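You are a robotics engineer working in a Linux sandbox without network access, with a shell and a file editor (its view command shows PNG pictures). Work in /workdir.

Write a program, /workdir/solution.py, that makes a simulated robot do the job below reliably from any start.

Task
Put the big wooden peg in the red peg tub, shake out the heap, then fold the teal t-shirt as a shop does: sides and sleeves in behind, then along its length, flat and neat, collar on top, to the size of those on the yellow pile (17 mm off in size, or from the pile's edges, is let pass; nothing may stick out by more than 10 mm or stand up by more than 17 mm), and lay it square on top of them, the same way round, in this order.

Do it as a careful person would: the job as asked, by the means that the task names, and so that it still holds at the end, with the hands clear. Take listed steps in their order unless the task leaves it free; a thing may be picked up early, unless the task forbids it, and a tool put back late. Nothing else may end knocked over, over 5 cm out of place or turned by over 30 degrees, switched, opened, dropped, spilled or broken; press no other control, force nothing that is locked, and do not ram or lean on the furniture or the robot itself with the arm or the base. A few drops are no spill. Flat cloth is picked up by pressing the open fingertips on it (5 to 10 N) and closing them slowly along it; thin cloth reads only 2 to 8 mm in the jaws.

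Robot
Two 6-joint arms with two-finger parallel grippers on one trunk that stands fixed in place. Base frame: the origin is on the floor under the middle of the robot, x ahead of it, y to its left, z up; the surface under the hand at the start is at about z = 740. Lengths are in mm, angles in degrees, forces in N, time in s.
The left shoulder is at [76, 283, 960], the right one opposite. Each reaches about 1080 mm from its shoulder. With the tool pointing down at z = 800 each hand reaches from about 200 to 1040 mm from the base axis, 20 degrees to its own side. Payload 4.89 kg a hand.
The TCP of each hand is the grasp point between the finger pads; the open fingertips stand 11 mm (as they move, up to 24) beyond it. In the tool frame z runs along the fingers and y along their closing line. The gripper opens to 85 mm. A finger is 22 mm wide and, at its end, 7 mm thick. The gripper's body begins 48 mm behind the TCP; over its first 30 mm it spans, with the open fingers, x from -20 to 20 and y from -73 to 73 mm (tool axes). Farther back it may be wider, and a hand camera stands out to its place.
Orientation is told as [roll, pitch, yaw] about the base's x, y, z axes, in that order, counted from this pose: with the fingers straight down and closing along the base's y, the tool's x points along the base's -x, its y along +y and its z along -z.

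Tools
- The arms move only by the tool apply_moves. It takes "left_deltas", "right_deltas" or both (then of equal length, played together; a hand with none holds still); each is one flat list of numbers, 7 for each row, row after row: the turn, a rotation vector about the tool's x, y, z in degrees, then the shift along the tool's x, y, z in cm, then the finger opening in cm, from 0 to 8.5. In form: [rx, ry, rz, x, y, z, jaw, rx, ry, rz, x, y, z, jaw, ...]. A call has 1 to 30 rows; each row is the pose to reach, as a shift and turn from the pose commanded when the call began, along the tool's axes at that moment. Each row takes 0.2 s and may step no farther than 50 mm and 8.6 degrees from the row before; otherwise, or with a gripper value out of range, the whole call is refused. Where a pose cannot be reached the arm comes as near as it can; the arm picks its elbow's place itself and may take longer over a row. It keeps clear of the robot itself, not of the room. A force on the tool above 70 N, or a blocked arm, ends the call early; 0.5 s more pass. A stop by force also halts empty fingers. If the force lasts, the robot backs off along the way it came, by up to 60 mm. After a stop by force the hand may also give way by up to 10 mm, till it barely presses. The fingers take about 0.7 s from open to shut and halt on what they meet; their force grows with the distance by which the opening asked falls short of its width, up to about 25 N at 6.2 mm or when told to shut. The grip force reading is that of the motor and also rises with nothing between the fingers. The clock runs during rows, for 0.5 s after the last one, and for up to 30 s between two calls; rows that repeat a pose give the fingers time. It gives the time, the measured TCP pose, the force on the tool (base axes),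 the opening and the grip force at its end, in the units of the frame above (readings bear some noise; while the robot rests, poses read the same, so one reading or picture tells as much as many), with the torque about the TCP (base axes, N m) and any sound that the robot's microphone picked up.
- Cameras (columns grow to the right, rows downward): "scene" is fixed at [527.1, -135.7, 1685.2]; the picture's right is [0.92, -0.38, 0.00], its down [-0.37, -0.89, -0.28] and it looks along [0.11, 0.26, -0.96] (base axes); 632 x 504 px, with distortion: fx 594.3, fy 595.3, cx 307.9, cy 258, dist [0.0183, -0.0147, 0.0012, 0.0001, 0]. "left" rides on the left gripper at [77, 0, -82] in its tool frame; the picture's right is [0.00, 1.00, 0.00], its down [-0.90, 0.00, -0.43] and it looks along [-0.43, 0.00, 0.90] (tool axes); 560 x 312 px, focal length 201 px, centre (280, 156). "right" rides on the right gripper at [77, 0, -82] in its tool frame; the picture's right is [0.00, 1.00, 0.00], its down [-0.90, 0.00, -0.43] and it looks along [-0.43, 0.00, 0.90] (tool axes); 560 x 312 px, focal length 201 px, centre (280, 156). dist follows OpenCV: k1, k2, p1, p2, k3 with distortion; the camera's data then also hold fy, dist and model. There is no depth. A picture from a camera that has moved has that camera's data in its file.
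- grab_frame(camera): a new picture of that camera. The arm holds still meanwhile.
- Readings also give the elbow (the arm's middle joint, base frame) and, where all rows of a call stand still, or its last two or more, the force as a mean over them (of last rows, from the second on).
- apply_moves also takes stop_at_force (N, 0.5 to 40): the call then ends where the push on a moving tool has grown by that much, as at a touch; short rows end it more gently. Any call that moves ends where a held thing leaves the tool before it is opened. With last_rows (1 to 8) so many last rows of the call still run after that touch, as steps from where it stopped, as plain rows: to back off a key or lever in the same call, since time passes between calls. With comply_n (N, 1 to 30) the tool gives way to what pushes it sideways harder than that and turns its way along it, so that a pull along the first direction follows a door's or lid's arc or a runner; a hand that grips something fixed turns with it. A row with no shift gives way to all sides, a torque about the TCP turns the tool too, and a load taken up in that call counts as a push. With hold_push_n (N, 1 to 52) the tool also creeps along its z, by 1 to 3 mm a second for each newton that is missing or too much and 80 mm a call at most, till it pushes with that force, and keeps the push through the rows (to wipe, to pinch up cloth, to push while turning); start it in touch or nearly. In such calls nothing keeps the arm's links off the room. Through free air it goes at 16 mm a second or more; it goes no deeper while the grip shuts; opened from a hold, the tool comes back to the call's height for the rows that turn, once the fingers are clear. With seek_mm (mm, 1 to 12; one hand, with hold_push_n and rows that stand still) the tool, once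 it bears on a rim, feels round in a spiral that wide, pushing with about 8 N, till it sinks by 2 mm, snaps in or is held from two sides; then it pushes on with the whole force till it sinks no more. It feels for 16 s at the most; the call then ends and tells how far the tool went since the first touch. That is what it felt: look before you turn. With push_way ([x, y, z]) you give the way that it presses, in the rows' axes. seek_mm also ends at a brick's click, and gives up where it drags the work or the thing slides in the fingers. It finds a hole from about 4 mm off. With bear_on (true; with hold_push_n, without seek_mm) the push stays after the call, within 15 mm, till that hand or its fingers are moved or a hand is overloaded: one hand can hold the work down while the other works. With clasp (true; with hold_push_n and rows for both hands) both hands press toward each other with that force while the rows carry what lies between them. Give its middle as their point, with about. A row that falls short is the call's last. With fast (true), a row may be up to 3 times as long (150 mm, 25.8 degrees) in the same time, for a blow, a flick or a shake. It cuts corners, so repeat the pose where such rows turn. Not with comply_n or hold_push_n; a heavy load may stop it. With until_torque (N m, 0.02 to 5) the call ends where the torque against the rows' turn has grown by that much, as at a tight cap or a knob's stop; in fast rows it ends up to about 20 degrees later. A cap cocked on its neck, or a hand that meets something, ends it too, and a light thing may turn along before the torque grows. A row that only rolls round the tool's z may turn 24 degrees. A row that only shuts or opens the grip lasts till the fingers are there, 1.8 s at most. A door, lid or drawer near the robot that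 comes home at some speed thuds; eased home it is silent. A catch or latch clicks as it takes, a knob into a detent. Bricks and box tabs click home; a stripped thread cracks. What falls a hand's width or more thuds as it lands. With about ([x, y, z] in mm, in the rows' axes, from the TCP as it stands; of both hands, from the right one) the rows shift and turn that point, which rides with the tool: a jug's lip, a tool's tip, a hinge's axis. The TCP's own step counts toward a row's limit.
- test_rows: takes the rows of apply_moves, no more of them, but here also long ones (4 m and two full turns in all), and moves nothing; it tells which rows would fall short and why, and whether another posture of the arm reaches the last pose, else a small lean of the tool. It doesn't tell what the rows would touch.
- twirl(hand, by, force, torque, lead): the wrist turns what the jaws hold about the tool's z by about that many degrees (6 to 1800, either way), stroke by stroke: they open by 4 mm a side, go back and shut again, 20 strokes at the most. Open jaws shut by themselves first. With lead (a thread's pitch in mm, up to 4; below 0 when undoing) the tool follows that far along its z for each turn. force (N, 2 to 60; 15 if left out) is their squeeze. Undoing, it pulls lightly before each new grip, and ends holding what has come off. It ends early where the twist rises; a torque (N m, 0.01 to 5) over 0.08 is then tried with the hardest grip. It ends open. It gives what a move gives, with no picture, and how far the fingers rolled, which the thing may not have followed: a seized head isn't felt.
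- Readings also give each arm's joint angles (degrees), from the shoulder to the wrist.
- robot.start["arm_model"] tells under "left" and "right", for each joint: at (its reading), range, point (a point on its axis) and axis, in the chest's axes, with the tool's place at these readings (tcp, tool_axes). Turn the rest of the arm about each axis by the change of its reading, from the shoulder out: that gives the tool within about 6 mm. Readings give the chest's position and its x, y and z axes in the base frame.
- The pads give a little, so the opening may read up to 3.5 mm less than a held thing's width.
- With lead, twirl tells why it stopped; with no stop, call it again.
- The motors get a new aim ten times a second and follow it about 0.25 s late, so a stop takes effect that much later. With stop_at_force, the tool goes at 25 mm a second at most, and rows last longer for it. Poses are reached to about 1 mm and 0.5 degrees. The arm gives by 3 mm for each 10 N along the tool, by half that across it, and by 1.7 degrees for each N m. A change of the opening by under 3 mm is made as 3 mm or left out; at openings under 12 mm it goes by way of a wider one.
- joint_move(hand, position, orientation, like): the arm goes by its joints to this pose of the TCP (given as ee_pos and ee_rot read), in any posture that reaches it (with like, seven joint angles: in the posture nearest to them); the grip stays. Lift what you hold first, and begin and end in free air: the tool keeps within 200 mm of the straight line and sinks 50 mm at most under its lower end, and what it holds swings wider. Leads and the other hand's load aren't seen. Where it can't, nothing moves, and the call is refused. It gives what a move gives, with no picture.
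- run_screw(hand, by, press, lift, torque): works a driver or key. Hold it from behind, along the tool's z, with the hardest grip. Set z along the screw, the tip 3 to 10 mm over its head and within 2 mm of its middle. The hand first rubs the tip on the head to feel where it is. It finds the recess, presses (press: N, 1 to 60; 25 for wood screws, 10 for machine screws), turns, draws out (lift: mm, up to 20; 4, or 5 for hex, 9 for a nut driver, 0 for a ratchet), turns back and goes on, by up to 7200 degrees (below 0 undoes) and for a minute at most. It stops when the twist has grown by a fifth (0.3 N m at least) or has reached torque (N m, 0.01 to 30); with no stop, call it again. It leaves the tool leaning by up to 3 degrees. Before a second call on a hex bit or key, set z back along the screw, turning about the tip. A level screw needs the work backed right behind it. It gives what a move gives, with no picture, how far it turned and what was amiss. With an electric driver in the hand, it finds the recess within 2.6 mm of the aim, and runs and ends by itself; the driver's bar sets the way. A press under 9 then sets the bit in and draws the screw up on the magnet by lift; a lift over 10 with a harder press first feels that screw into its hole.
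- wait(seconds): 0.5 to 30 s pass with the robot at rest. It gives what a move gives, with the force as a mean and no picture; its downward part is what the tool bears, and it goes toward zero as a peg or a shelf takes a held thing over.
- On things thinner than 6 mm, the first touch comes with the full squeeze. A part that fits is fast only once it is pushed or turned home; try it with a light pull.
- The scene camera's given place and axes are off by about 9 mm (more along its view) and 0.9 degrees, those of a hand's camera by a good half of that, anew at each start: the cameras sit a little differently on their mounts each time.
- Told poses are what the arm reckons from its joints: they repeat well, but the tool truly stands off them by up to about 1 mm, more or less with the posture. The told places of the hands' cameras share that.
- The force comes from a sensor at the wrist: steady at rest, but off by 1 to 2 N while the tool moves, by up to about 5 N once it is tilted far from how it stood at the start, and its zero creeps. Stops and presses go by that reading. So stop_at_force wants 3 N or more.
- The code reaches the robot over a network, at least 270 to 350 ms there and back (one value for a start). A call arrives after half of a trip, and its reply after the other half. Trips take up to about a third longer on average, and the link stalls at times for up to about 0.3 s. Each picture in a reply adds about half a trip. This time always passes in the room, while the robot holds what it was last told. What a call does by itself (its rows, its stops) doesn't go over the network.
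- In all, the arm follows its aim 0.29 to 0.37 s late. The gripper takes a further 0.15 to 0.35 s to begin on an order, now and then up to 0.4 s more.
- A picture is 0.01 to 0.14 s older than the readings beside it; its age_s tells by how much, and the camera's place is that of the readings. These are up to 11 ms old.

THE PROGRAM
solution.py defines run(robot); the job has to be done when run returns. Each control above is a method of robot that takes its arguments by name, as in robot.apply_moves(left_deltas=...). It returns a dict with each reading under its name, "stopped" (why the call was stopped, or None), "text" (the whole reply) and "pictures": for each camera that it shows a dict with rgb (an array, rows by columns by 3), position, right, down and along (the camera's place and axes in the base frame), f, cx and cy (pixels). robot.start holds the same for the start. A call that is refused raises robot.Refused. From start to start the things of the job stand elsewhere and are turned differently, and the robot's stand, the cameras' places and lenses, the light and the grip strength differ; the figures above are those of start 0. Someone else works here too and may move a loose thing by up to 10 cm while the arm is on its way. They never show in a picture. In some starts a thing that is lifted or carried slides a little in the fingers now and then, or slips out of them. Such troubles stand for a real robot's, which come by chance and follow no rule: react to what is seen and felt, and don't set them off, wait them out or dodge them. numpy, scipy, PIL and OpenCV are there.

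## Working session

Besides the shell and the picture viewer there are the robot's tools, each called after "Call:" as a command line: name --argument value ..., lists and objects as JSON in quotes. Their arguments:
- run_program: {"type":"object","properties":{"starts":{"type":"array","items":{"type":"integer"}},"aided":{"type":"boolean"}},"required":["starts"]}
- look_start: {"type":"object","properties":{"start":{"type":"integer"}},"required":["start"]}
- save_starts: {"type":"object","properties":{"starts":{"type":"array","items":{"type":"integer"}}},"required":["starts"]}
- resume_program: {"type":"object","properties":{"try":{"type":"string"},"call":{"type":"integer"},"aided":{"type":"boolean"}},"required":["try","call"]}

Start 0 reads:
t: 0.0
left_ee_pos: [665.9, 354.5, 1057.8]
left_ee_rot: [0.0, 0.0, 0.0]
left_wrist_force: [0.0, 0.0, 0.0]
left_wrist_torque: [0.0, 0.0, 0.0]
left_finger_gap: 85.3
left_grip_force: 0.0
left_joint angles: [-6.6, 14.8, 0.0, 85.6, 100.4, 90.0, -6.6]
left_elbow: [169.0, 424.9, 1370.9]
right_ee_pos: [611.3, -198.5, 1017.5]
right_ee_rot: [0.0, 0.0, 0.0]
right_wrist_force: [0.0, 0.0, 0.0]
right_wrist_torque: [0.0, 0.0, 0.0]
right_finger_gap: 85.3
right_grip_force: 0.0
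right_joint angles: [8.9, 14.1, 0.0, 92.6, 106.7, 90.0, 8.9]
right_elbow: [161.2, -397.0, 1371.9]
chest position: [0.1, 0.2, 959.9]
chest axes: [[1.0, -0.0002, 0.0], [0.0002, 1.0, 0.0], [0.0, 0.0, 1.0]]
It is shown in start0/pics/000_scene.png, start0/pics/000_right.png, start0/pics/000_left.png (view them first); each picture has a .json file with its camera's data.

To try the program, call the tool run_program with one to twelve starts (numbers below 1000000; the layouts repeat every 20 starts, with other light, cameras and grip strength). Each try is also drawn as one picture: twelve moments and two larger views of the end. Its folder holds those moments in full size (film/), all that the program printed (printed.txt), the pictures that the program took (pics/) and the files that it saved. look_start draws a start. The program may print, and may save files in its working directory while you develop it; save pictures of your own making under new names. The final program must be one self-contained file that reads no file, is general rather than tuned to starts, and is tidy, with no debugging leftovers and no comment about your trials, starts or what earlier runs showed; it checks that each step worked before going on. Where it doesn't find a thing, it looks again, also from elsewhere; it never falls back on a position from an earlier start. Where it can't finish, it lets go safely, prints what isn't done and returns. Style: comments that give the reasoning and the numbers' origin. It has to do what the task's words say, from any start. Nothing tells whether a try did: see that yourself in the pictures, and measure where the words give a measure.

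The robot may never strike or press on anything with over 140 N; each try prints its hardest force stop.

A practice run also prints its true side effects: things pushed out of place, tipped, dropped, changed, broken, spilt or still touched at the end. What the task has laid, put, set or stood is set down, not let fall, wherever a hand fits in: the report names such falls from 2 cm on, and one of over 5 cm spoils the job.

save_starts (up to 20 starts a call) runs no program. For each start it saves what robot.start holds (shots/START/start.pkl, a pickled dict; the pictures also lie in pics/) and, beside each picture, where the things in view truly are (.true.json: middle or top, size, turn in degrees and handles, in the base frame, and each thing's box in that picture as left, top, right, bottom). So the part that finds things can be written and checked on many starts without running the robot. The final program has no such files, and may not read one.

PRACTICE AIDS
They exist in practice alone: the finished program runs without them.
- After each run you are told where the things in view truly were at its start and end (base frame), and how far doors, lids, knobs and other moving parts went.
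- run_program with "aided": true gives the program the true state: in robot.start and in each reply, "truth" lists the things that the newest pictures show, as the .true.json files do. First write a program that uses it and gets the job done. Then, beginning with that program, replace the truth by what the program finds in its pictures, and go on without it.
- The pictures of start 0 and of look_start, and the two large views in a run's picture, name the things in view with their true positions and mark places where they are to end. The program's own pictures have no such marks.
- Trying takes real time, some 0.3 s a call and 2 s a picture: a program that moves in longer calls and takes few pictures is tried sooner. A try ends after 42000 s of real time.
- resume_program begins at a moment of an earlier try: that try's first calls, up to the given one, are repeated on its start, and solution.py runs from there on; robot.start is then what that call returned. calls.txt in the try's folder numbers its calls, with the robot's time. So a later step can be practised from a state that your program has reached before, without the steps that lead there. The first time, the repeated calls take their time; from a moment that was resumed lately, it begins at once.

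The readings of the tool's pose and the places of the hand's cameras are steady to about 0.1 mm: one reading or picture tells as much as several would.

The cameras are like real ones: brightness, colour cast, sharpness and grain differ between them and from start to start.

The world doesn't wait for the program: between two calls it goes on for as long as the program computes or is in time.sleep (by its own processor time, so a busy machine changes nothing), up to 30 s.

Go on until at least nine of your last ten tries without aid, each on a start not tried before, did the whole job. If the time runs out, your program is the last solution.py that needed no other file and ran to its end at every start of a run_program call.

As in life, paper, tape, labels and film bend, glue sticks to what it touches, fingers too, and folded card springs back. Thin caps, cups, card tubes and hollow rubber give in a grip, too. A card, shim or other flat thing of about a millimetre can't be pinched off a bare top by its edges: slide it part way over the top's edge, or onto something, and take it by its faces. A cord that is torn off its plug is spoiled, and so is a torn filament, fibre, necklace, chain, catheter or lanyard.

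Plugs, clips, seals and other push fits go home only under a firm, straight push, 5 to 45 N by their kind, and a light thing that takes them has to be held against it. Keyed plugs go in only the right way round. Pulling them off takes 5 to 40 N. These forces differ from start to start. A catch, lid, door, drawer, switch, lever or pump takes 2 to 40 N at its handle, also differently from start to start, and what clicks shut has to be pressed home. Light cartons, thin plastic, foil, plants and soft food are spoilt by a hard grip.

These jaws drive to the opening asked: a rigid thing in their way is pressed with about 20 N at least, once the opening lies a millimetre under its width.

```bash
cd /workdir; ls -laR . | head -50; cat start0/pics/*.json; nproc; free -g; python3 -c "import cv2, scipy, numpy, sys; print(cv2.__version__, scipy.__version__, numpy.__version__, sys.version)"; pip list 2>/dev/null
```

```text
.:
total 16
drwxr-xr-x  4 agent agent 4096 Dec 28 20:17 .
drwxr-xr-x 22 root  root  4096 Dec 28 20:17 ..
drwxr-xr-x  2 agent agent 4096 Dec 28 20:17 pics
drwxr-xr-x  3 agent agent 4096 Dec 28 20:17 start0

./pics:
total 8
drwxr-xr-x 2 agent agent 4096 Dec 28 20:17 .
drwxr-xr-x 4 agent agent 4096 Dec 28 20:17 ..

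./start0:
total 12
drwxr-xr-x 3 agent agent 4096 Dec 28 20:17 .
drwxr-xr-x 4 agent agent 4096 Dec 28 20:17 ..
drwxr-xr-x 2 agent agent 4096 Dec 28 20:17 pics

./start0/pics:
total 916
drwxr-xr-x 2 agent agent   4096 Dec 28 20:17 .
drwxr-xr-x 3 agent agent   4096 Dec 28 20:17 ..
-rw-r--r-- 1 agent agent    194 Jan  1  1970 000_left.json
-rw-r--r-- 1 agent agent 233800 Jan  1  1970 000_left.png
-rw-r--r-- 1 agent agent    192 Jan  1  1970 000_right.json
-rw-r--r-- 1 agent agent 272298 Jan  1  1970 000_right.png
-rw-r--r-- 1 agent agent    274 Jan  1  1970 000_scene.json
-rw-r--r-- 1 agent agent 403084 Jan  1  1970 000_scene.png
{"position": [589.5, 354.0, 1137.8], "right": [0.0012, 1.0, -0.0016], "down": [0.9029, -0.0004, 0.4297], "along": [0.4297, -0.002, -0.9029], "f": 200.6, "cx": 280.0, "cy": 156.0, "age_s": 0.043}{"position": [535.3, -197.5, 1098.2], "right": [0.0018, 1.0, -0.0021], "down": [0.9028, -0.0007, 0.43], "along": [0.43, -0.0026, -0.9028], "f": 200.6, "cx": 280.0, "cy": 156.0, "age_s": 0.043}{"position": [527.1, -135.7, 1685.2], "right": [0.9239, -0.3827, 0.0], "down": [-0.3673, -0.8867, -0.281], "along": [0.1075, 0.2596, -0.9597], "f": 594.3, "cx": 307.9, "cy": 258.0, "fy": 595.3, "dist": [0.0183, -0.0147, 0.0012, 0.0001, 0], "model": "radial", "age_s": 0.025}2
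               total        used        free      shared  buff/cache   available
Mem:               3           0           3           0           0           3
Swap:              0           0           0
4.12.0 1.16.1 2.3.5 3.13.15 (main, Aug  5 2026, 12:25:43) [GCC 15.3.0]
```

View /workdir/start0/pics/000_scene.png

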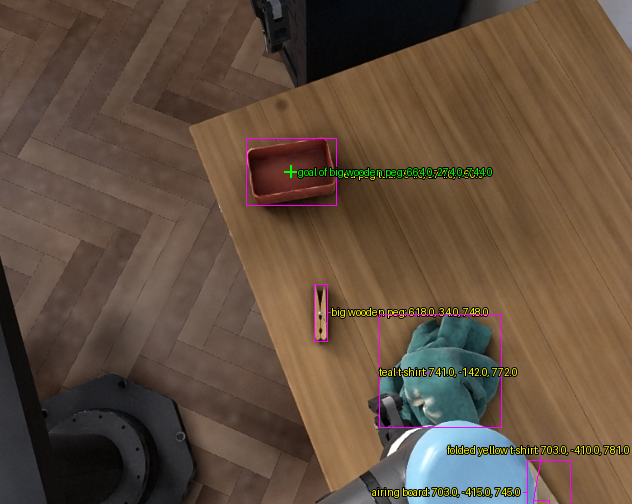

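View /workdir/start0/pics/000_right.png

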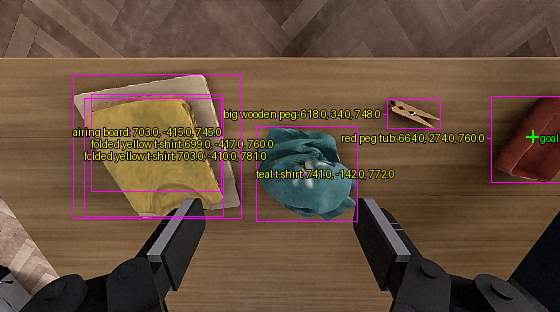

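View /workdir/start0/pics/000_left.png

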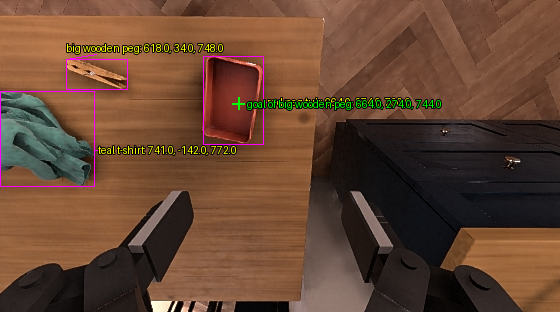

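Call:
save_starts --starts '[0,1,2,3,4,5,6,7,8,9,10,11,12,13,14,15,16,17,18,19]'

```text
shots/0: start.pkl, pics/000_scene.true.json, pics/000_right.true.json, pics/000_left.true.json
shots/1: start.pkl, pics/000_scene.true.json, pics/000_right.true.json, pics/000_left.true.json
shots/2: start.pkl, pics/000_scene.true.json, pics/000_right.true.json, pics/000_left.true.json
shots/3: start.pkl, pics/000_scene.true.json, pics/000_right.true.json, pics/000_left.true.json
shots/4: start.pkl, pics/000_scene.true.json, pics/000_right.true.json, pics/000_left.true.json
shots/5: start.pkl, pics/000_scene.true.json, pics/000_right.true.json, pics/000_left.true.json
shots/6: start.pkl, pics/000_scene.true.json, pics/000_right.true.json, pics/000_left.true.json
shots/7: start.pkl, pics/000_scene.true.json, pics/000_right.true.json, pics/000_left.true.json
shots/8: start.pkl, pics/000_scene.true.json, pics/000_right.true.json, pics/000_left.true.json
shots/9: start.pkl, pics/000_scene.true.json, pics/000_right.true.json, pics/000_left.true.json
shots/10: start.pkl, pics/000_scene.true.json, pics/000_right.true.json, pics/000_left.true.json
shots/11: start.pkl, pics/000_scene.true.json, pics/000_right.true.json, pics/000_left.true.json
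shots/12: start.pkl, pics/000_scene.true.json, pics/000_right.true.json, pics/000_left.true.json
shots/13: start.pkl, pics/000_scene.true.json, pics/000_right.true.json, pics/000_left.true.json
shots/14: start.pkl, pics/000_scene.true.json, pics/000_right.true.json, pics/000_left.true.json
shots/15: start.pkl, pics/000_scene.true.json, pics/000_right.true.json, pics/000_left.true.json
shots/16: start.pkl, pics/000_scene.true.json, pics/000_right.true.json, pics/000_left.true.json
shots/17: start.pkl, pics/000_scene.true.json, pics/000_right.true.json, pics/000_left.true.json
shots/18: start.pkl, pics/000_scene.true.json, pics/000_right.true.json, pics/000_left.true.json
shots/19: start.pkl, pics/000_scene.true.json, pics/000_right.true.json, pics/000_left.true.json
```

```bash
cd /workdir; ls shots/0 shots/0/pics; cat shots/0/pics/*.true.json; python3 -c "
import pickle
s=pickle.load(open('shots/0/start.pkl','rb'))
for k,v in s.items():
    if k=='pictures':
        for c,p in v.items(): print(c,{a:(b if a!='rgb' else b.shape) for a,b in p.items()})
    else: print(k,v)
"
```

```text
shots/0:
pics
start.pkl

shots/0/pics:
000_left.json
000_left.png
000_left.true.json
000_right.json
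000_right.png
000_right.true.json
000_scene.json
000_scene.png
000_scene.true.json
{"time_s": 0.0, "things": [{"name": "big wooden peg", "centre": [618.0, 34.0, 748.0], "size": [90.0, 18.0, 16.0], "yaw": -111.0, "tilt": 0, "foot_top_z": [740.0, 756.0], "box": [66, 59, 127, 89]}, {"name": "tub", "top": [664.0, 274.0, 744.0], "size": [84.0, 134.0], "yaw": -102.0}, {"name": "teal t-shirt", "centre": [741.0, -142.0, 772.0], "corners": [[858.0, -95.0, 748.0], [785.0, -44.0, 742.0], [641.0, -213.0, 743.0], [689.0, -243.0, 743.0]], "top_z": 851.0, "own_corners": [[745.0, -221.0, 741.0], [736.0, -149.0, 741.0], [839.0, -93.0, 741.0], [664.0, -197.0, 741.0]], "lies_open": 0.2, "neck": [763.0, -58.0, 745.0], "box": [0, 91, 94, 186]}, {"name": "red peg tub", "centre": [664.0, 274.0, 760.0], "size": [90.0, 140.0, 40.0], "yaw": -102.0, "tilt": 0, "foot_top_z": [740.0, 780.0], "box": [203, 56, 263, 144]}, {"name": "folded yellow t-shirt", "centre": [703.0, -410.0, 781.0], "size": [189.0, 229.0, 21.0], "yaw": -80.0, "tilt": 0, "foot_top_z": [771.0, 791.0]}, {"name": "folded yellow t-shirt", "centre": [699.0, -417.0, 760.0], "size": [189.0, 229.0, 21.0], "yaw": -83.0, "tilt": 0, "foot_top_z": [750.0, 771.0]}, {"name": "airing board", "centre": [703.0, -415.0, 745.0], "size": [230.0, 270.0, 10.0], "yaw": -81.0, "tilt": 0, "foot_top_z": [740.0, 750.0]}]}{"time_s": 0.0, "things": [{"name": "big wooden peg", "centre": [618.0, 34.0, 748.0], "size": [90.0, 18.0, 16.0], "yaw": -111.0, "tilt": 0, "foot_top_z": [740.0, 756.0], "box": [387, 99, 440, 128]}, {"name": "tub", "top": [664.0, 274.0, 744.0], "size": [84.0, 134.0], "yaw": -102.0}, {"name": "teal t-shirt", "centre": [741.0, -142.0, 772.0], "corners": [[858.0, -95.0, 748.0], [785.0, -44.0, 742.0], [641.0, -213.0, 743.0], [689.0, -243.0, 743.0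]], "top_z": 851.0, "own_corners": [[745.0, -221.0, 741.0], [736.0, -149.0, 741.0], [839.0, -93.0, 741.0], [664.0, -197.0, 741.0]], "lies_open": 0.2, "neck": [763.0, -58.0, 745.0], "box": [256, 126, 357, 221]}, {"name": "red peg tub", "centre": [664.0, 274.0, 760.0], "size": [90.0, 140.0, 40.0], "yaw": -102.0, "tilt": 0, "foot_top_z": [740.0, 780.0], "box": [491, 96, 560, 182]}, {"name": "folded yellow t-shirt", "centre": [703.0, -410.0, 781.0], "size": [189.0, 229.0, 21.0], "yaw": -80.0, "tilt": 0, "foot_top_z": [771.0, 791.0], "box": [84, 98, 223, 216]}, {"name": "folded yellow t-shirt", "centre": [699.0, -417.0, 760.0], "size": [189.0, 229.0, 21.0], "yaw": -83.0, "tilt": 0, "foot_top_z": [750.0, 771.0], "box": [91, 94, 221, 191]}, {"name": "airing board", "centre": [703.0, -415.0, 745.0], "size": [230.0, 270.0, 10.0], "yaw": -81.0, "tilt": 0, "foot_top_z": [740.0, 750.0], "box": [73, 74, 241, 218]}]}{"time_s": 0.0, "things": [{"name": "big wooden peg", "centre": [618.0, 34.0, 748.0], "size": [90.0, 18.0, 16.0], "yaw": -111.0, "tilt": 0, "foot_top_z": [740.0, 756.0], "box": [314, 284, 327, 341]}, {"name": "tub", "top": [664.0, 274.0, 744.0], "size": [84.0, 134.0], "yaw": -102.0}, {"name": "teal t-shirt", "centre": [741.0, -142.0, 772.0], "corners": [[858.0, -95.0, 748.0], [785.0, -44.0, 742.0], [641.0, -213.0, 743.0], [689.0, -243.0, 743.0]], "top_z": 851.0, "own_corners": [[745.0, -221.0, 741.0], [736.0, -149.0, 741.0], [839.0, -93.0, 741.0], [664.0, -197.0, 741.0]], "lies_open": 0.2, "neck": [763.0, -58.0, 745.0], "box": [379, 314, 501, 427]}, {"name": "red peg tub", "centre": [664.0, 274.0, 760.0], "size": [90.0, 140.0, 40.0], "yaw": -102.0, "tilt": 0, "foot_top_z": [740.0, 780.0], "box": [246, 138, 336, 205]}, {"name": "folded yellow t-shirt", "centre": [703.0, -410.0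, 781.0], "size": [189.0, 229.0, 21.0], "yaw": -80.0, "tilt": 0, "foot_top_z": [771.0, 791.0], "box": [533, 500, 549, 520]}, {"name": "folded yellow t-shirt", "centre": [699.0, -417.0, 760.0], "size": [189.0, 229.0, 21.0], "yaw": -83.0, "tilt": 0, "foot_top_z": [750.0, 771.0]}, {"name": "airing board", "centre": [703.0, -415.0, 745.0], "size": [230.0, 270.0, 10.0], "yaw": -81.0, "tilt": 0, "foot_top_z": [740.0, 750.0], "box": [527, 460, 570, 520]}]}stopped None
text t: 0.0
left_ee_pos: [665.9, 354.5, 1057.8]
left_ee_rot: [0.0, 0.0, 0.0]
left_wrist_force: [0.0, 0.0, 0.0]
left_wrist_torque: [0.0, 0.0, 0.0]
left_finger_gap: 85.3
left_grip_force: 0.0
left_joint angles: [-6.6, 14.8, 0.0, 85.6, 100.4, 90.0, -6.6]
left_elbow: [169.0, 424.9, 1370.9]
right_ee_pos: [611.3, -198.5, 1017.5]
right_ee_rot: [0.0, 0.0, 0.0]
right_wrist_force: [0.0, 0.0, 0.0]
right_wrist_torque: [0.0, 0.0, 0.0]
right_finger_gap: 85.3
right_grip_force: 0.0
right_joint angles: [8.9, 14.1, 0.0, 92.6, 106.7, 90.0, 8.9]
right_elbow: [161.2, -397.0, 1371.9]
chest position: [0.1, 0.2, 959.9]
chest axes: [[1.0, -0.0002, 0.0], [0.0002, 1.0, 0.0], [0.0, 0.0, 1.0]]
t 0.0
left_ee_pos [665.9, 354.5, 1057.8]
left_ee_rot [0.0, 0.0, 0.0]
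left_wrist_force [0.0, 0.0, 0.0]
left_wrist_torque [0.0, 0.0, 0.0]
left_finger_gap 85.3
left_grip_force 0.0
left_joint angles [-6.6, 14.8, 0.0, 85.6, 100.4, 90.0, -6.6]
left_elbow [169.0, 424.9, 1370.9]
right_ee_pos [611.3, -198.5, 1017.5]
right_ee_rot [0.0, 0.0, 0.0]
right_wrist_force [0.0, 0.0, 0.0]
right_wrist_torque [0.0, 0.0, 0.0]
right_finger_gap 85.3
right_grip_force 0.0
right_joint angles [8.9, 14.1, 0.0, 92.6, 106.7, 90.0, 8.9]
right_elbow [161.2, -397.0, 1371.9]
chest position [0.1, 0.2, 959.9]
chest axes [[1.0, -0.0002, 0.0], [0.0002, 1.0, 0.0], [0.0, 0.0, 1.0]]
scene {'position': array([ 527.1, -135.7, 1685.2]), 'right': array([ 0.9239, -0.3827,  0.    ]), 'down': array([-0.3673, -0.8867, -0.281 ]), 'along': array([ 0.1075,  0.2596, -0.9597]), 'f': 594.3, 'cx': 307.9, 'cy': 258.0, 'fy': 595.3, 'dist': array([ 0.0183, -0.0147,  0.0012,  0.0001,  0.    ]), 'model': 'radial', 'age_s': 0.025, 'rgb': (504, 632, 3)}
right {'position': array([ 535.3, -197.5, 1098.2]), 'right': array([ 0.0018,  1.    , -0.0021]), 'down': array([ 9.028e-01, -7.000e-04,  4.300e-01]), 'along': array([ 0.43  , -0.0026, -0.9028]), 'f': 200.6, 'cx': 280.0, 'cy': 156.0, 'age_s': 0.043, 'rgb': (312, 560, 3)}
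left {'position': array([ 589.5,  354. , 1137.8]), 'right': array([ 0.0012,  1.    , -0.0016]), 'down': array([ 9.029e-01, -4.000e-04,  4.297e-01]), 'along': array([ 0.4297, -0.002 , -0.9029]), 'f': 200.6, 'cx': 280.0, 'cy': 156.0, 'age_s': 0.043, 'rgb': (312, 560, 3)}
arm_model {'left': {'at': [-6.56, 14.83, 0.0, 85.61, 100.44, 89.99, -6.56], 'range': [[-170.0, 170.0], [-95.0, 112.0], [0.0, 0.0], [2.0, 164.0], [-66.0, 273.0], [-170.0, 170.0], [-175.0, 175.0]], 'point': [[60.0, 420.0, 0.0], [75.8, 282.9, 0.0], [75.8, 282.9, 0.0], [168.8, 425.5, 410.9], [551.8, 469.5, 339.9], [566.4, 343.4, 339.9], [665.7, 354.8, 239.9]], 'axis': [[0.0, 0.0, -1.0], [-0.1143, 0.9934, 0.0], [0.0, 0.0, 0.0], [-0.1143, 0.9934, 0.0], [0.1143, -0.9934, 0.0], [0.9934, 0.1143, 0.0001], [-0.0001, 0.0002, 1.0]], 'slides': [False, False, False, False, False, False, False], 'tcp': [665.7, 354.8, 97.8], 'tool_axes': [[-1.0, 0.0, -0.0001], [0.0, 1.0, -0.0002], [0.0001, -0.0002, -1.0]]}, 'right': {'at': [8.87, 14.1, 0.0, 92.6, 106.72, 90.02, 8.9], 'range': [[-170.0, 170.0], [-95.0, 112.0], [0.0, 0.0], [2.0, 164.0], [-66.0, 273.0], [-170.0, 170.0], [-175.0, 175.0]], 'point': [[60.0, -420.0, 0.0], [38.7, -283.7, 0.0], [38.7, -283.7, 0.0], [161.3, -397.1, 412.2], [532.2, -339.2, 299.5], [512.6, -213.7, 299.5], [611.5, -198.3, 199.6]], 'axis': [[0.0, 0.0, 1.0], [-0.1542, 0.988, 0.0], [0.0, 0.0, 0.0], [-0.1542, 0.988, 0.0], [0.1542, -0.988, 0.0], [-0.988, -0.1542, -0.0003], [0.0003, -0.0003, -1.0]], 'slides': [False, False, False, False, False, False, False], 'tcp': [611.5, -198.4, 57.5], 'tool_axes': [[-1.0, 0.0005, -0.0003], [0.0005, 1.0, -0.0003], [0.0003, -0.0003, -1.0]]}}
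```

```bash
cd /workdir; mkdir -p dev v; cat > dev/montage.py <<'E'
import pickle, numpy as np, cv2, json
for cam,n,cols in (('scene',20,5),('right',20,4),('left',20,4)):
    ims=[]
    for i in range(n):
        s=pickle.load(open(f'shots/{i}/start.pkl','rb'))
        im=s['pictures'][cam]['rgb'][:,:,::-1].copy()
        if cam=='scene': im=cv2.resize(im,(400,320),interpolation=cv2.INTER_AREA)
        else: im=cv2.resize(im,(490,273),interpolation=cv2.INTER_AREA)
        cv2.putText(im,str(i),(5,20),0,0.7,(0,255,255),2)
        ims.append(im)
    rows=[np.hstack(ims[i:i+cols]) for i in range(0,n,cols)]
    cv2.imwrite(f'v/m_{cam}.png',np.vstack(rows))
for i in range(20):
    s=pickle.load(open(f'shots/{i}/start.pkl','rb'))
    th={}
    for cam in('scene','left','right'):
        for t in json.load(open(f'shots/{i}/pics/000_{cam}.true.json'))['things']:
            th[(t['name'],tuple(t.get('centre',t.get('top'))))]=t
    print('---',i,s['left_ee_pos'],s['right_ee_pos'],s['chest position'],s['pictures']['scene']['position'],s['pictures']['scene']['along'],s['pictures']['scene']['f'],s['pictures']['scene']['rgb'].shape,s['pictures']['left']['f'],s['pictures']['left']['rgb'].shape)
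    for k,t in th.items():
        if k[0]=='tub':continue
        print('  ',k[0],k[1],t.get('size'),t.get('yaw'),t.get('foot_top_z'),t.get('top_z'),t.get('lies_open'))
E
python3 dev/montage.py
```

```text
--- 0 [665.9, 354.5, 1057.8] [611.3, -198.5, 1017.5] [0.1, 0.2, 959.9] [ 527.1 -135.7 1685.2] [ 0.1075  0.2596 -0.9597] 594.3 (504, 632, 3) 200.6 (312, 560, 3)
   big wooden peg (618.0, 34.0, 748.0) [90.0, 18.0, 16.0] -111.0 [740.0, 756.0] None None
   teal t-shirt (741.0, -142.0, 772.0) None None None 851.0 0.2
   red peg tub (664.0, 274.0, 760.0) [90.0, 140.0, 40.0] -102.0 [740.0, 780.0] None None
   folded yellow t-shirt (703.0, -410.0, 781.0) [189.0, 229.0, 21.0] -80.0 [771.0, 791.0] None None
   folded yellow t-shirt (699.0, -417.0, 760.0) [189.0, 229.0, 21.0] -83.0 [750.0, 771.0] None None
   airing board (703.0, -415.0, 745.0) [230.0, 270.0, 10.0] -81.0 [740.0, 750.0] None None
--- 1 [539.7, 486.6, 1079.7] [547.5, -116.2, 1003.2] [-0.0, 0.0, 960.0] [ 602.   238.5 1730. ] [ 3.000e-04 -9.780e-02 -9.952e-01] 522.1 (504, 632, 3) 200.6 (312, 560, 3)
   big wooden peg (571.0, 235.0, 748.0) [90.0, 18.0, 16.0] 60.0 [740.0, 756.0] None None
   teal t-shirt (709.0, 2.0, 772.0) None None None 851.0 0.2
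   folded yellow t-shirt (683.0, -363.0, 781.0) [189.0, 229.0, 21.0] -100.0 [771.0, 791.0] None None
   red peg tub (701.0, 423.0, 760.0) [90.0, 140.0, 40.0] -68.0 [740.0, 780.0] None None
   folded yellow t-shirt (677.0, -368.0, 760.0) [189.0, 229.0, 21.0] -103.0 [750.0, 771.0] None None
   airing board (681.0, -368.0, 745.0) [230.0, 270.0, 10.0] -102.0 [740.0, 750.0] None None
--- 2 [485.6, 375.6, 1107.8] [557.3, -60.9, 1086.3] [-0.0, 0.0, 960.1] [ 691.2  201.7 1650.8] [-0.3289 -0.0338 -0.9437] 687.4 (504, 632, 3) 200.6 (312, 560, 3)
   big wooden peg (476.0, 229.0, 748.0) [90.0, 18.0, 16.0] -119.0 [740.0, 756.0] None None
   teal t-shirt (609.0, 2.0, 772.0) None None None 851.0 0.2
   red peg tub (551.0, 404.0, 760.0) [90.0, 140.0, 40.0] -89.0 [740.0, 780.0] None None
   folded yellow t-shirt (555.0, -330.0, 781.0) [189.0, 229.0, 21.0] -77.0 [771.0, 791.0] None None
   folded yellow t-shirt (551.0, -337.0, 760.0) [189.0, 229.0, 21.0] -79.0 [750.0, 771.0] None None
   airing board (555.0, -335.0, 745.0) [230.0, 270.0, 10.0] -78.0 [740.0, 750.0] None None
--- 3 [686.8, 386.3, 1014.3] [600.7, -178.2, 1097.9] [-0.1, -0.0, 960.0] [ 210.1  138.6 1729.9] [ 0.275  -0.0406 -0.9606] 613.5 (504, 632, 3) 200.6 (312, 560, 3)
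   big wooden peg (420.0, 135.0, 748.0) [90.0, 18.0, 16.0] -65.0 [740.0, 756.0] None None
   teal t-shirt (541.0, -92.0, 772.0) None None None 851.0 0.2
   red peg tub (453.0, 322.0, 760.0) [90.0, 140.0, 40.0] -95.0 [740.0, 780.0] None None
   folded yellow t-shirt (557.0, -484.0, 781.0) [189.0, 229.0, 21.0] -106.0 [771.0, 791.0] None None
--- 4 [562.5, 477.6, 1047.4] [551.6, -100.1, 1083.3] [-0.0, 0.1, 959.9] [ 302.5  223.  1656.2] [ 0.3848 -0.054  -0.9214] 574.3 (504, 632, 3) 200.6 (312, 560, 3)
   big wooden peg (591.0, 243.0, 748.0) [90.0, 18.0, 16.0] -85.0 [740.0, 756.0] None None
   teal t-shirt (741.0, 8.0, 772.0) None None None 851.0 0.2
   red peg tub (667.0, 390.0, 760.0) [90.0, 140.0, 40.0] -107.0 [740.0, 780.0] None None
   folded yellow t-shirt (785.0, -275.0, 781.0) [189.0, 229.0, 21.0] -65.0 [771.0, 791.0] None None
   folded yellow t-shirt (783.0, -282.0, 760.0) [189.0, 229.0, 21.0] -68.0 [750.0, 771.0] None None
   airing board (786.0, -280.0, 745.0) [230.0, 270.0, 10.0] -66.0 [740.0, 750.0] None None
--- 5 [512.8, 515.6, 1105.5] [560.2, -8.7, 1077.9] [0.1, -0.0, 960.1] [ 834.5  138.8 1662.9] [-0.319   0.142  -0.9371] 617.7 (504, 632, 3) 200.6 (312, 560, 3)
   big wooden peg (634.0, 290.0, 748.0) [90.0, 18.0, 16.0] -114.0 [740.0, 756.0] None None
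   teal t-shirt (759.0, 52.0, 772.0) None None None 851.0 0.2
   red peg tub (712.0, 475.0, 760.0) [90.0, 140.0, 40.0] -101.0 [740.0, 780.0] None None
   folded yellow t-shirt (725.0, -249.0, 781.0) [189.0, 229.0, 21.0] -65.0 [771.0, 791.0] None None
   folded yellow t-shirt (722.0, -256.0, 760.0) [189.0, 229.0, 21.0] -67.0 [750.0, 771.0] None None
   airing board (726.0, -254.0, 745.0) [230.0, 270.0, 10.0] -66.0 [740.0, 750.0] None None
--- 6 [514.0, 487.7, 1029.7] [554.7, -79.2, 1021.3] [0.2, -0.2, 960.0] [ 119.1  134.9 1648.8] [ 0.3923  0.0502 -0.9185] 631.3 (504, 632, 3) 200.6 (312, 560, 3)
   big wooden peg (445.0, 244.0, 748.0) [90.0, 18.0, 16.0] -87.0 [740.0, 756.0] None None
   teal t-shirt (559.0, 2.0, 772.0) None None None 851.0 0.2
   red peg tub (519.0, 401.0, 760.0) [90.0, 140.0, 40.0] -91.0 [740.0, 780.0] None None
   folded yellow t-shirt (536.0, -334.0, 781.0) [189.0, 229.0, 21.0] -68.0 [771.0, 791.0] None None
   folded yellow t-shirt (533.0, -342.0, 760.0) [189.0, 229.0, 21.0] -71.0 [750.0, 771.0] None None
   airing board (536.0, -339.0, 745.0) [230.0, 270.0, 10.0] -69.0 [740.0, 750.0] None None
--- 7 [532.5, 349.8, 1091.4] [546.2, -128.8, 1094.7] [-0.1, -0.0, 960.1] [ 559.7  272.1 1695.8] [-0.0267 -0.2199 -0.9752] 543.4 (504, 632, 3) 200.6 (312, 560, 3)
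   big wooden peg (577.0, 138.0, 748.0) [90.0, 18.0, 16.0] -91.0 [740.0, 756.0] None None
   teal t-shirt (691.0, -92.0, 772.0) None None None 851.0 0.2
   red peg tub (721.0, 334.0, 760.0) [90.0, 140.0, 40.0] -87.0 [740.0, 780.0] None None
   folded yellow t-shirt (673.0, -409.0, 781.0) [189.0, 229.0, 21.0] -92.0 [771.0, 791.0] None None
--- 8 [517.4, 392.9, 1101.5] [558.9, -35.1, 1079.6] [-0.1, 0.2, 959.9] [ 187.7  225.4 1662.1] [ 0.3383 -0.0842 -0.9373] 651.0 (504, 632, 3) 200.6 (312, 560, 3)
   big wooden peg (463.0, 213.0, 748.0) [90.0, 18.0, 16.0] -98.0 [740.0, 756.0] None None
   teal t-shirt (591.0, 8.0, 772.0) None None None 851.0 0.2
   red peg tub (538.0, 402.0, 760.0) [90.0, 140.0, 40.0] -77.0 [740.0, 780.0] None None
   folded yellow t-shirt (634.0, -281.0, 781.0) [189.0, 229.0, 21.0] -113.0 [771.0, 791.0] None None
   folded yellow t-shirt (627.0, -284.0, 760.0) [189.0, 229.0, 21.0] -116.0 [750.0, 771.0] None None
   airing board (631.0, -285.0, 745.0) [230.0, 270.0, 10.0] -115.0 [740.0, 750.0] None None
--- 9 [585.6, 515.8, 1076.2] [558.8, -38.2, 1075.2] [0.1, -0.0, 960.0] [ 678.   420.  1665.8] [-0.1817 -0.3242 -0.9284] 502.9 (504, 632, 3) 200.6 (312, 560, 3)
   big wooden peg (511.0, 241.0, 748.0) [90.0, 18.0, 16.0] -89.0 [740.0, 756.0] None None
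   teal t-shirt (641.0, 8.0, 772.0) None None None 851.0 0.2
   red peg tub (671.0, 413.0, 760.0) [90.0, 140.0, 40.0] -77.0 [740.0, 780.0] None None
   folded yellow t-shirt (676.0, -263.0, 781.0) [189.0, 229.0, 21.0] -92.0 [771.0, 791.0] None None
   folded yellow t-shirt (670.0, -269.0, 760.0) [189.0, 229.0, 21.0] -95.0 [750.0, 771.0] None None
   airing board (675.0, -268.0, 745.0) [230.0, 270.0, 10.0] -93.0 [740.0, 750.0] None None
--- 10 [444.5, 448.3, 1062.3] [560.7, -12.9, 1015.8] [-0.0, 0.1, 960.1] [ 682.2  253.3 1677.1] [-0.2379 -0.0491 -0.9701] 687.2 (504, 632, 3) 200.6 (312, 560, 3)
   big wooden peg (537.0, 317.0, 748.0) [90.0, 18.0, 16.0] 47.0 [740.0, 756.0] None None
   teal t-shirt (659.0, 52.0, 772.0) None None None 851.0 0.2
   folded yellow t-shirt (638.0, -216.0, 781.0) [189.0, 229.0, 21.0] -88.0 [771.0, 791.0] None None
   folded yellow t-shirt (633.0, -222.0, 760.0) [189.0, 229.0, 21.0] -91.0 [750.0, 771.0] None None
   red peg tub (606.0, 442.0, 760.0) [90.0, 140.0, 40.0] -103.0 [740.0, 780.0] None None
   airing board (637.0, -221.0, 745.0) [230.0, 270.0, 10.0] -89.0 [740.0, 750.0] None None
--- 11 [617.9, 515.1, 1016.5] [556.4, -67.3, 1071.2] [-0.1, -0.0, 959.8] [ 855.1  226.5 2006.5] [-0.3905 -0.075  -0.9175] 687.4 (504, 632, 3) 200.6 (312, 560, 3)
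   big wooden peg (390.0, 191.0, 748.0) [90.0, 18.0, 16.0] 130.0 [740.0, 756.0] None None
   teal t-shirt (541.0, 8.0, 772.0) None None None 851.0 0.2
   red peg tub (500.0, 391.0, 760.0) [90.0, 140.0, 40.0] -84.0 [740.0, 780.0] None None
   folded yellow t-shirt (581.0, -279.0, 781.0) [189.0, 229.0, 21.0] -87.0 [771.0, 791.0] None None
   folded yellow t-shirt (576.0, -285.0, 760.0) [189.0, 229.0, 21.0] -90.0 [750.0, 771.0] None None
   airing board (580.0, -284.0, 745.0) [230.0, 270.0, 10.0] -88.0 [740.0, 750.0] None None
--- 12 [647.3, 317.8, 1110.4] [646.8, -163.6, 1030.1] [-0.1, 0.1, 960.0] [ 227.5   90.  1687.1] [ 0.3193 -0.0062 -0.9476] 661.3 (504, 632, 3) 200.6 (312, 560, 3)
   big wooden peg (492.0, 115.0, 748.0) [90.0, 18.0, 16.0] -82.0 [740.0, 756.0] None None
   teal t-shirt (591.0, -92.0, 772.0) None None None 851.0 0.2
   folded yellow t-shirt (575.0, -373.0, 781.0) [189.0, 229.0, 21.0] -78.0 [771.0, 791.0] None None
   folded yellow t-shirt (571.0, -380.0, 760.0) [189.0, 229.0, 21.0] -81.0 [750.0, 771.0] None None
   airing board (575.0, -378.0, 745.0) [230.0, 270.0, 10.0] -79.0 [740.0, 750.0] None None
   red peg tub (571.0, 312.0, 760.0) [90.0, 140.0, 40.0] -91.0 [740.0, 780.0] None None
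--- 13 [590.4, 226.3, 1006.7] [651.7, -329.5, 1046.7] [-0.0, -0.0, 960.0] [ -13.8 -132.1 2037.7] [ 0.4031  0.0816 -0.9115] 687.4 (504, 632, 3) 200.6 (312, 560, 3)
   big wooden peg (465.0, 67.0, 748.0) [90.0, 18.0, 16.0] -97.0 [740.0, 756.0] None None
   teal t-shirt (609.0, -148.0, 772.0) None None None 851.0 0.2
   red peg tub (576.0, 265.0, 760.0) [90.0, 140.0, 40.0] -59.0 [740.0, 780.0] None None
   folded yellow t-shirt (610.0, -442.0, 781.0) [189.0, 229.0, 21.0] -109.0 [771.0, 791.0] None None
   folded yellow t-shirt (603.0, -446.0, 760.0) [189.0, 229.0, 21.0] -111.0 [750.0, 771.0] None None
   airing board (607.0, -446.0, 745.0) [230.0, 270.0, 10.0] -110.0 [740.0, 750.0] None None
--- 14 [486.4, 427.6, 1110.7] [581.7, -152.8, 1064.7] [-0.0, -0.0, 959.9] [ 689.1  153.5 1709.4] [-0.2509 -0.0154 -0.9679] 561.2 (504, 632, 3) 200.6 (312, 560, 3)
   big wooden peg (518.0, 192.0, 748.0) [90.0, 18.0, 16.0] -127.0 [740.0, 756.0] None None
   teal t-shirt (659.0, 2.0, 772.0) None None None 851.0 0.2
   folded yellow t-shirt (630.0, -255.0, 781.0) [189.0, 229.0, 21.0] -98.0 [771.0, 791.0] None None
   folded yellow t-shirt (624.0, -261.0, 760.0) [189.0, 229.0, 21.0] -101.0 [750.0, 771.0] None None
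   airing board (628.0, -260.0, 745.0) [230.0, 270.0, 10.0] -99.0 [740.0, 750.0] None None
   red peg tub (624.0, 407.0, 760.0) [90.0, 140.0, 40.0] -82.0 [740.0, 780.0] None None
--- 15 [489.9, 272.8, 1074.4] [634.4, -231.3, 1043.9] [0.1, -0.0, 960.1] [ 646.  -110.8 1708.6] [-0.1198  0.2593 -0.9583] 674.5 (504, 632, 3) 200.6 (312, 560, 3)
   big wooden peg (567.0, 110.0, 748.0) [90.0, 18.0, 16.0] -97.0 [740.0, 756.0] None None
   teal t-shirt (691.0, -92.0, 772.0) None None None 851.0 0.2
   folded yellow t-shirt (722.0, -347.0, 781.0) [189.0, 229.0, 21.0] -75.0 [771.0, 791.0] None None
   folded yellow t-shirt (718.0, -354.0, 760.0) [189.0, 229.0, 21.0] -78.0 [750.0, 771.0] None None
   airing board (722.0, -352.0, 745.0) [230.0, 270.0, 10.0] -76.0 [740.0, 750.0] None None
   red peg tub (682.0, 318.0, 760.0) [90.0, 140.0, 40.0] -119.0 [740.0, 780.0] None None
--- 16 [460.0, 394.5, 1025.6] [556.2, -69.1, 1035.8] [-0.1, -0.1, 960.0] [ 595.7  162.  1724.8] [-0.0827  0.0644 -0.9945] 618.3 (504, 632, 3) 200.6 (312, 560, 3)
   big wooden peg (497.0, 289.0, 748.0) [90.0, 18.0, 16.0] -69.0 [740.0, 756.0] None None
   teal t-shirt (641.0, 58.0, 772.0) None None None 851.0 0.2
   folded yellow t-shirt (637.0, -271.0, 781.0) [189.0, 229.0, 21.0] -71.0 [771.0, 791.0] None None
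   red peg tub (646.0, 469.0, 760.0) [90.0, 140.0, 40.0] -64.0 [740.0, 780.0] None None
   folded yellow t-shirt (634.0, -278.0, 760.0) [189.0, 229.0, 21.0] -74.0 [750.0, 771.0] None None
   airing board (637.0, -276.0, 745.0) [230.0, 270.0, 10.0] -72.0 [740.0, 750.0] None None
--- 17 [602.6, 474.6, 1070.2] [560.6, 10.7, 1043.2] [0.0, -0.1, 960.1] [ 384.5  275.2 1708.4] [ 0.1811 -0.0768 -0.9805] 603.9 (504, 632, 3) 200.6 (312, 560, 3)
   big wooden peg (502.0, 260.0, 748.0) [90.0, 18.0, 16.0] 26.0 [740.0, 756.0] None None
   teal t-shirt (641.0, 58.0, 772.0) None None None 851.0 0.2
   red peg tub (650.0, 463.0, 760.0) [90.0, 140.0, 40.0] -118.0 [740.0, 780.0] None None
   folded yellow t-shirt (673.0, -226.0, 781.0) [189.0, 229.0, 21.0] -82.0 [771.0, 791.0] None None
   folded yellow t-shirt (669.0, -232.0, 760.0) [189.0, 229.0, 21.0] -85.0 [750.0, 771.0] None None
   airing board (673.0, -231.0, 745.0) [230.0, 270.0, 10.0] -84.0 [740.0, 750.0] None None
--- 18 [505.0, 379.0, 1031.2] [559.8, -10.7, 1092.9] [-0.0, 0.0, 959.9] [ 427.2   60.7 1687.8] [ 0.2253  0.205  -0.9525] 547.2 (504, 632, 3) 200.6 (312, 560, 3)
   big wooden peg (560.0, 277.0, 748.0) [90.0, 18.0, 16.0] -84.0 [740.0, 756.0] None None
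   teal t-shirt (709.0, 52.0, 772.0) None None None 851.0 0.2
   red peg tub (692.0, 484.0, 760.0) [90.0, 140.0, 40.0] -101.0 [740.0, 780.0] None None
   folded yellow t-shirt (690.0, -202.0, 781.0) [189.0, 229.0, 21.0] -100.0 [771.0, 791.0] None None
   folded yellow t-shirt (683.0, -207.0, 760.0) [189.0, 229.0, 21.0] -103.0 [750.0, 771.0] None None
   airing board (688.0, -207.0, 745.0) [230.0, 270.0, 10.0] -101.0 [740.0, 750.0] None None
--- 19 [653.8, 335.3, 1039.0] [546.6, -124.1, 1086.7] [0.2, -0.1, 960.3] [ 550.8  130.4 1711.4] [ 0.0652 -0.0195 -0.9977] 586.7 (504, 632, 3) 200.6 (312, 560, 3)
   big wooden peg (619.0, 162.0, 748.0) [90.0, 18.0, 16.0] -83.0 [740.0, 756.0] None None
   teal t-shirt (759.0, -48.0, 772.0) None None None 851.0 0.2
   red peg tub (762.0, 360.0, 760.0) [90.0, 140.0, 40.0] -118.0 [740.0, 780.0] None None
   folded yellow t-shirt (755.0, -327.0, 781.0) [189.0, 229.0, 21.0] -58.0 [771.0, 791.0] None None
   folded yellow t-shirt (753.0, -335.0, 760.0) [189.0, 229.0, 21.0] -61.0 [750.0, 771.0] None None
```

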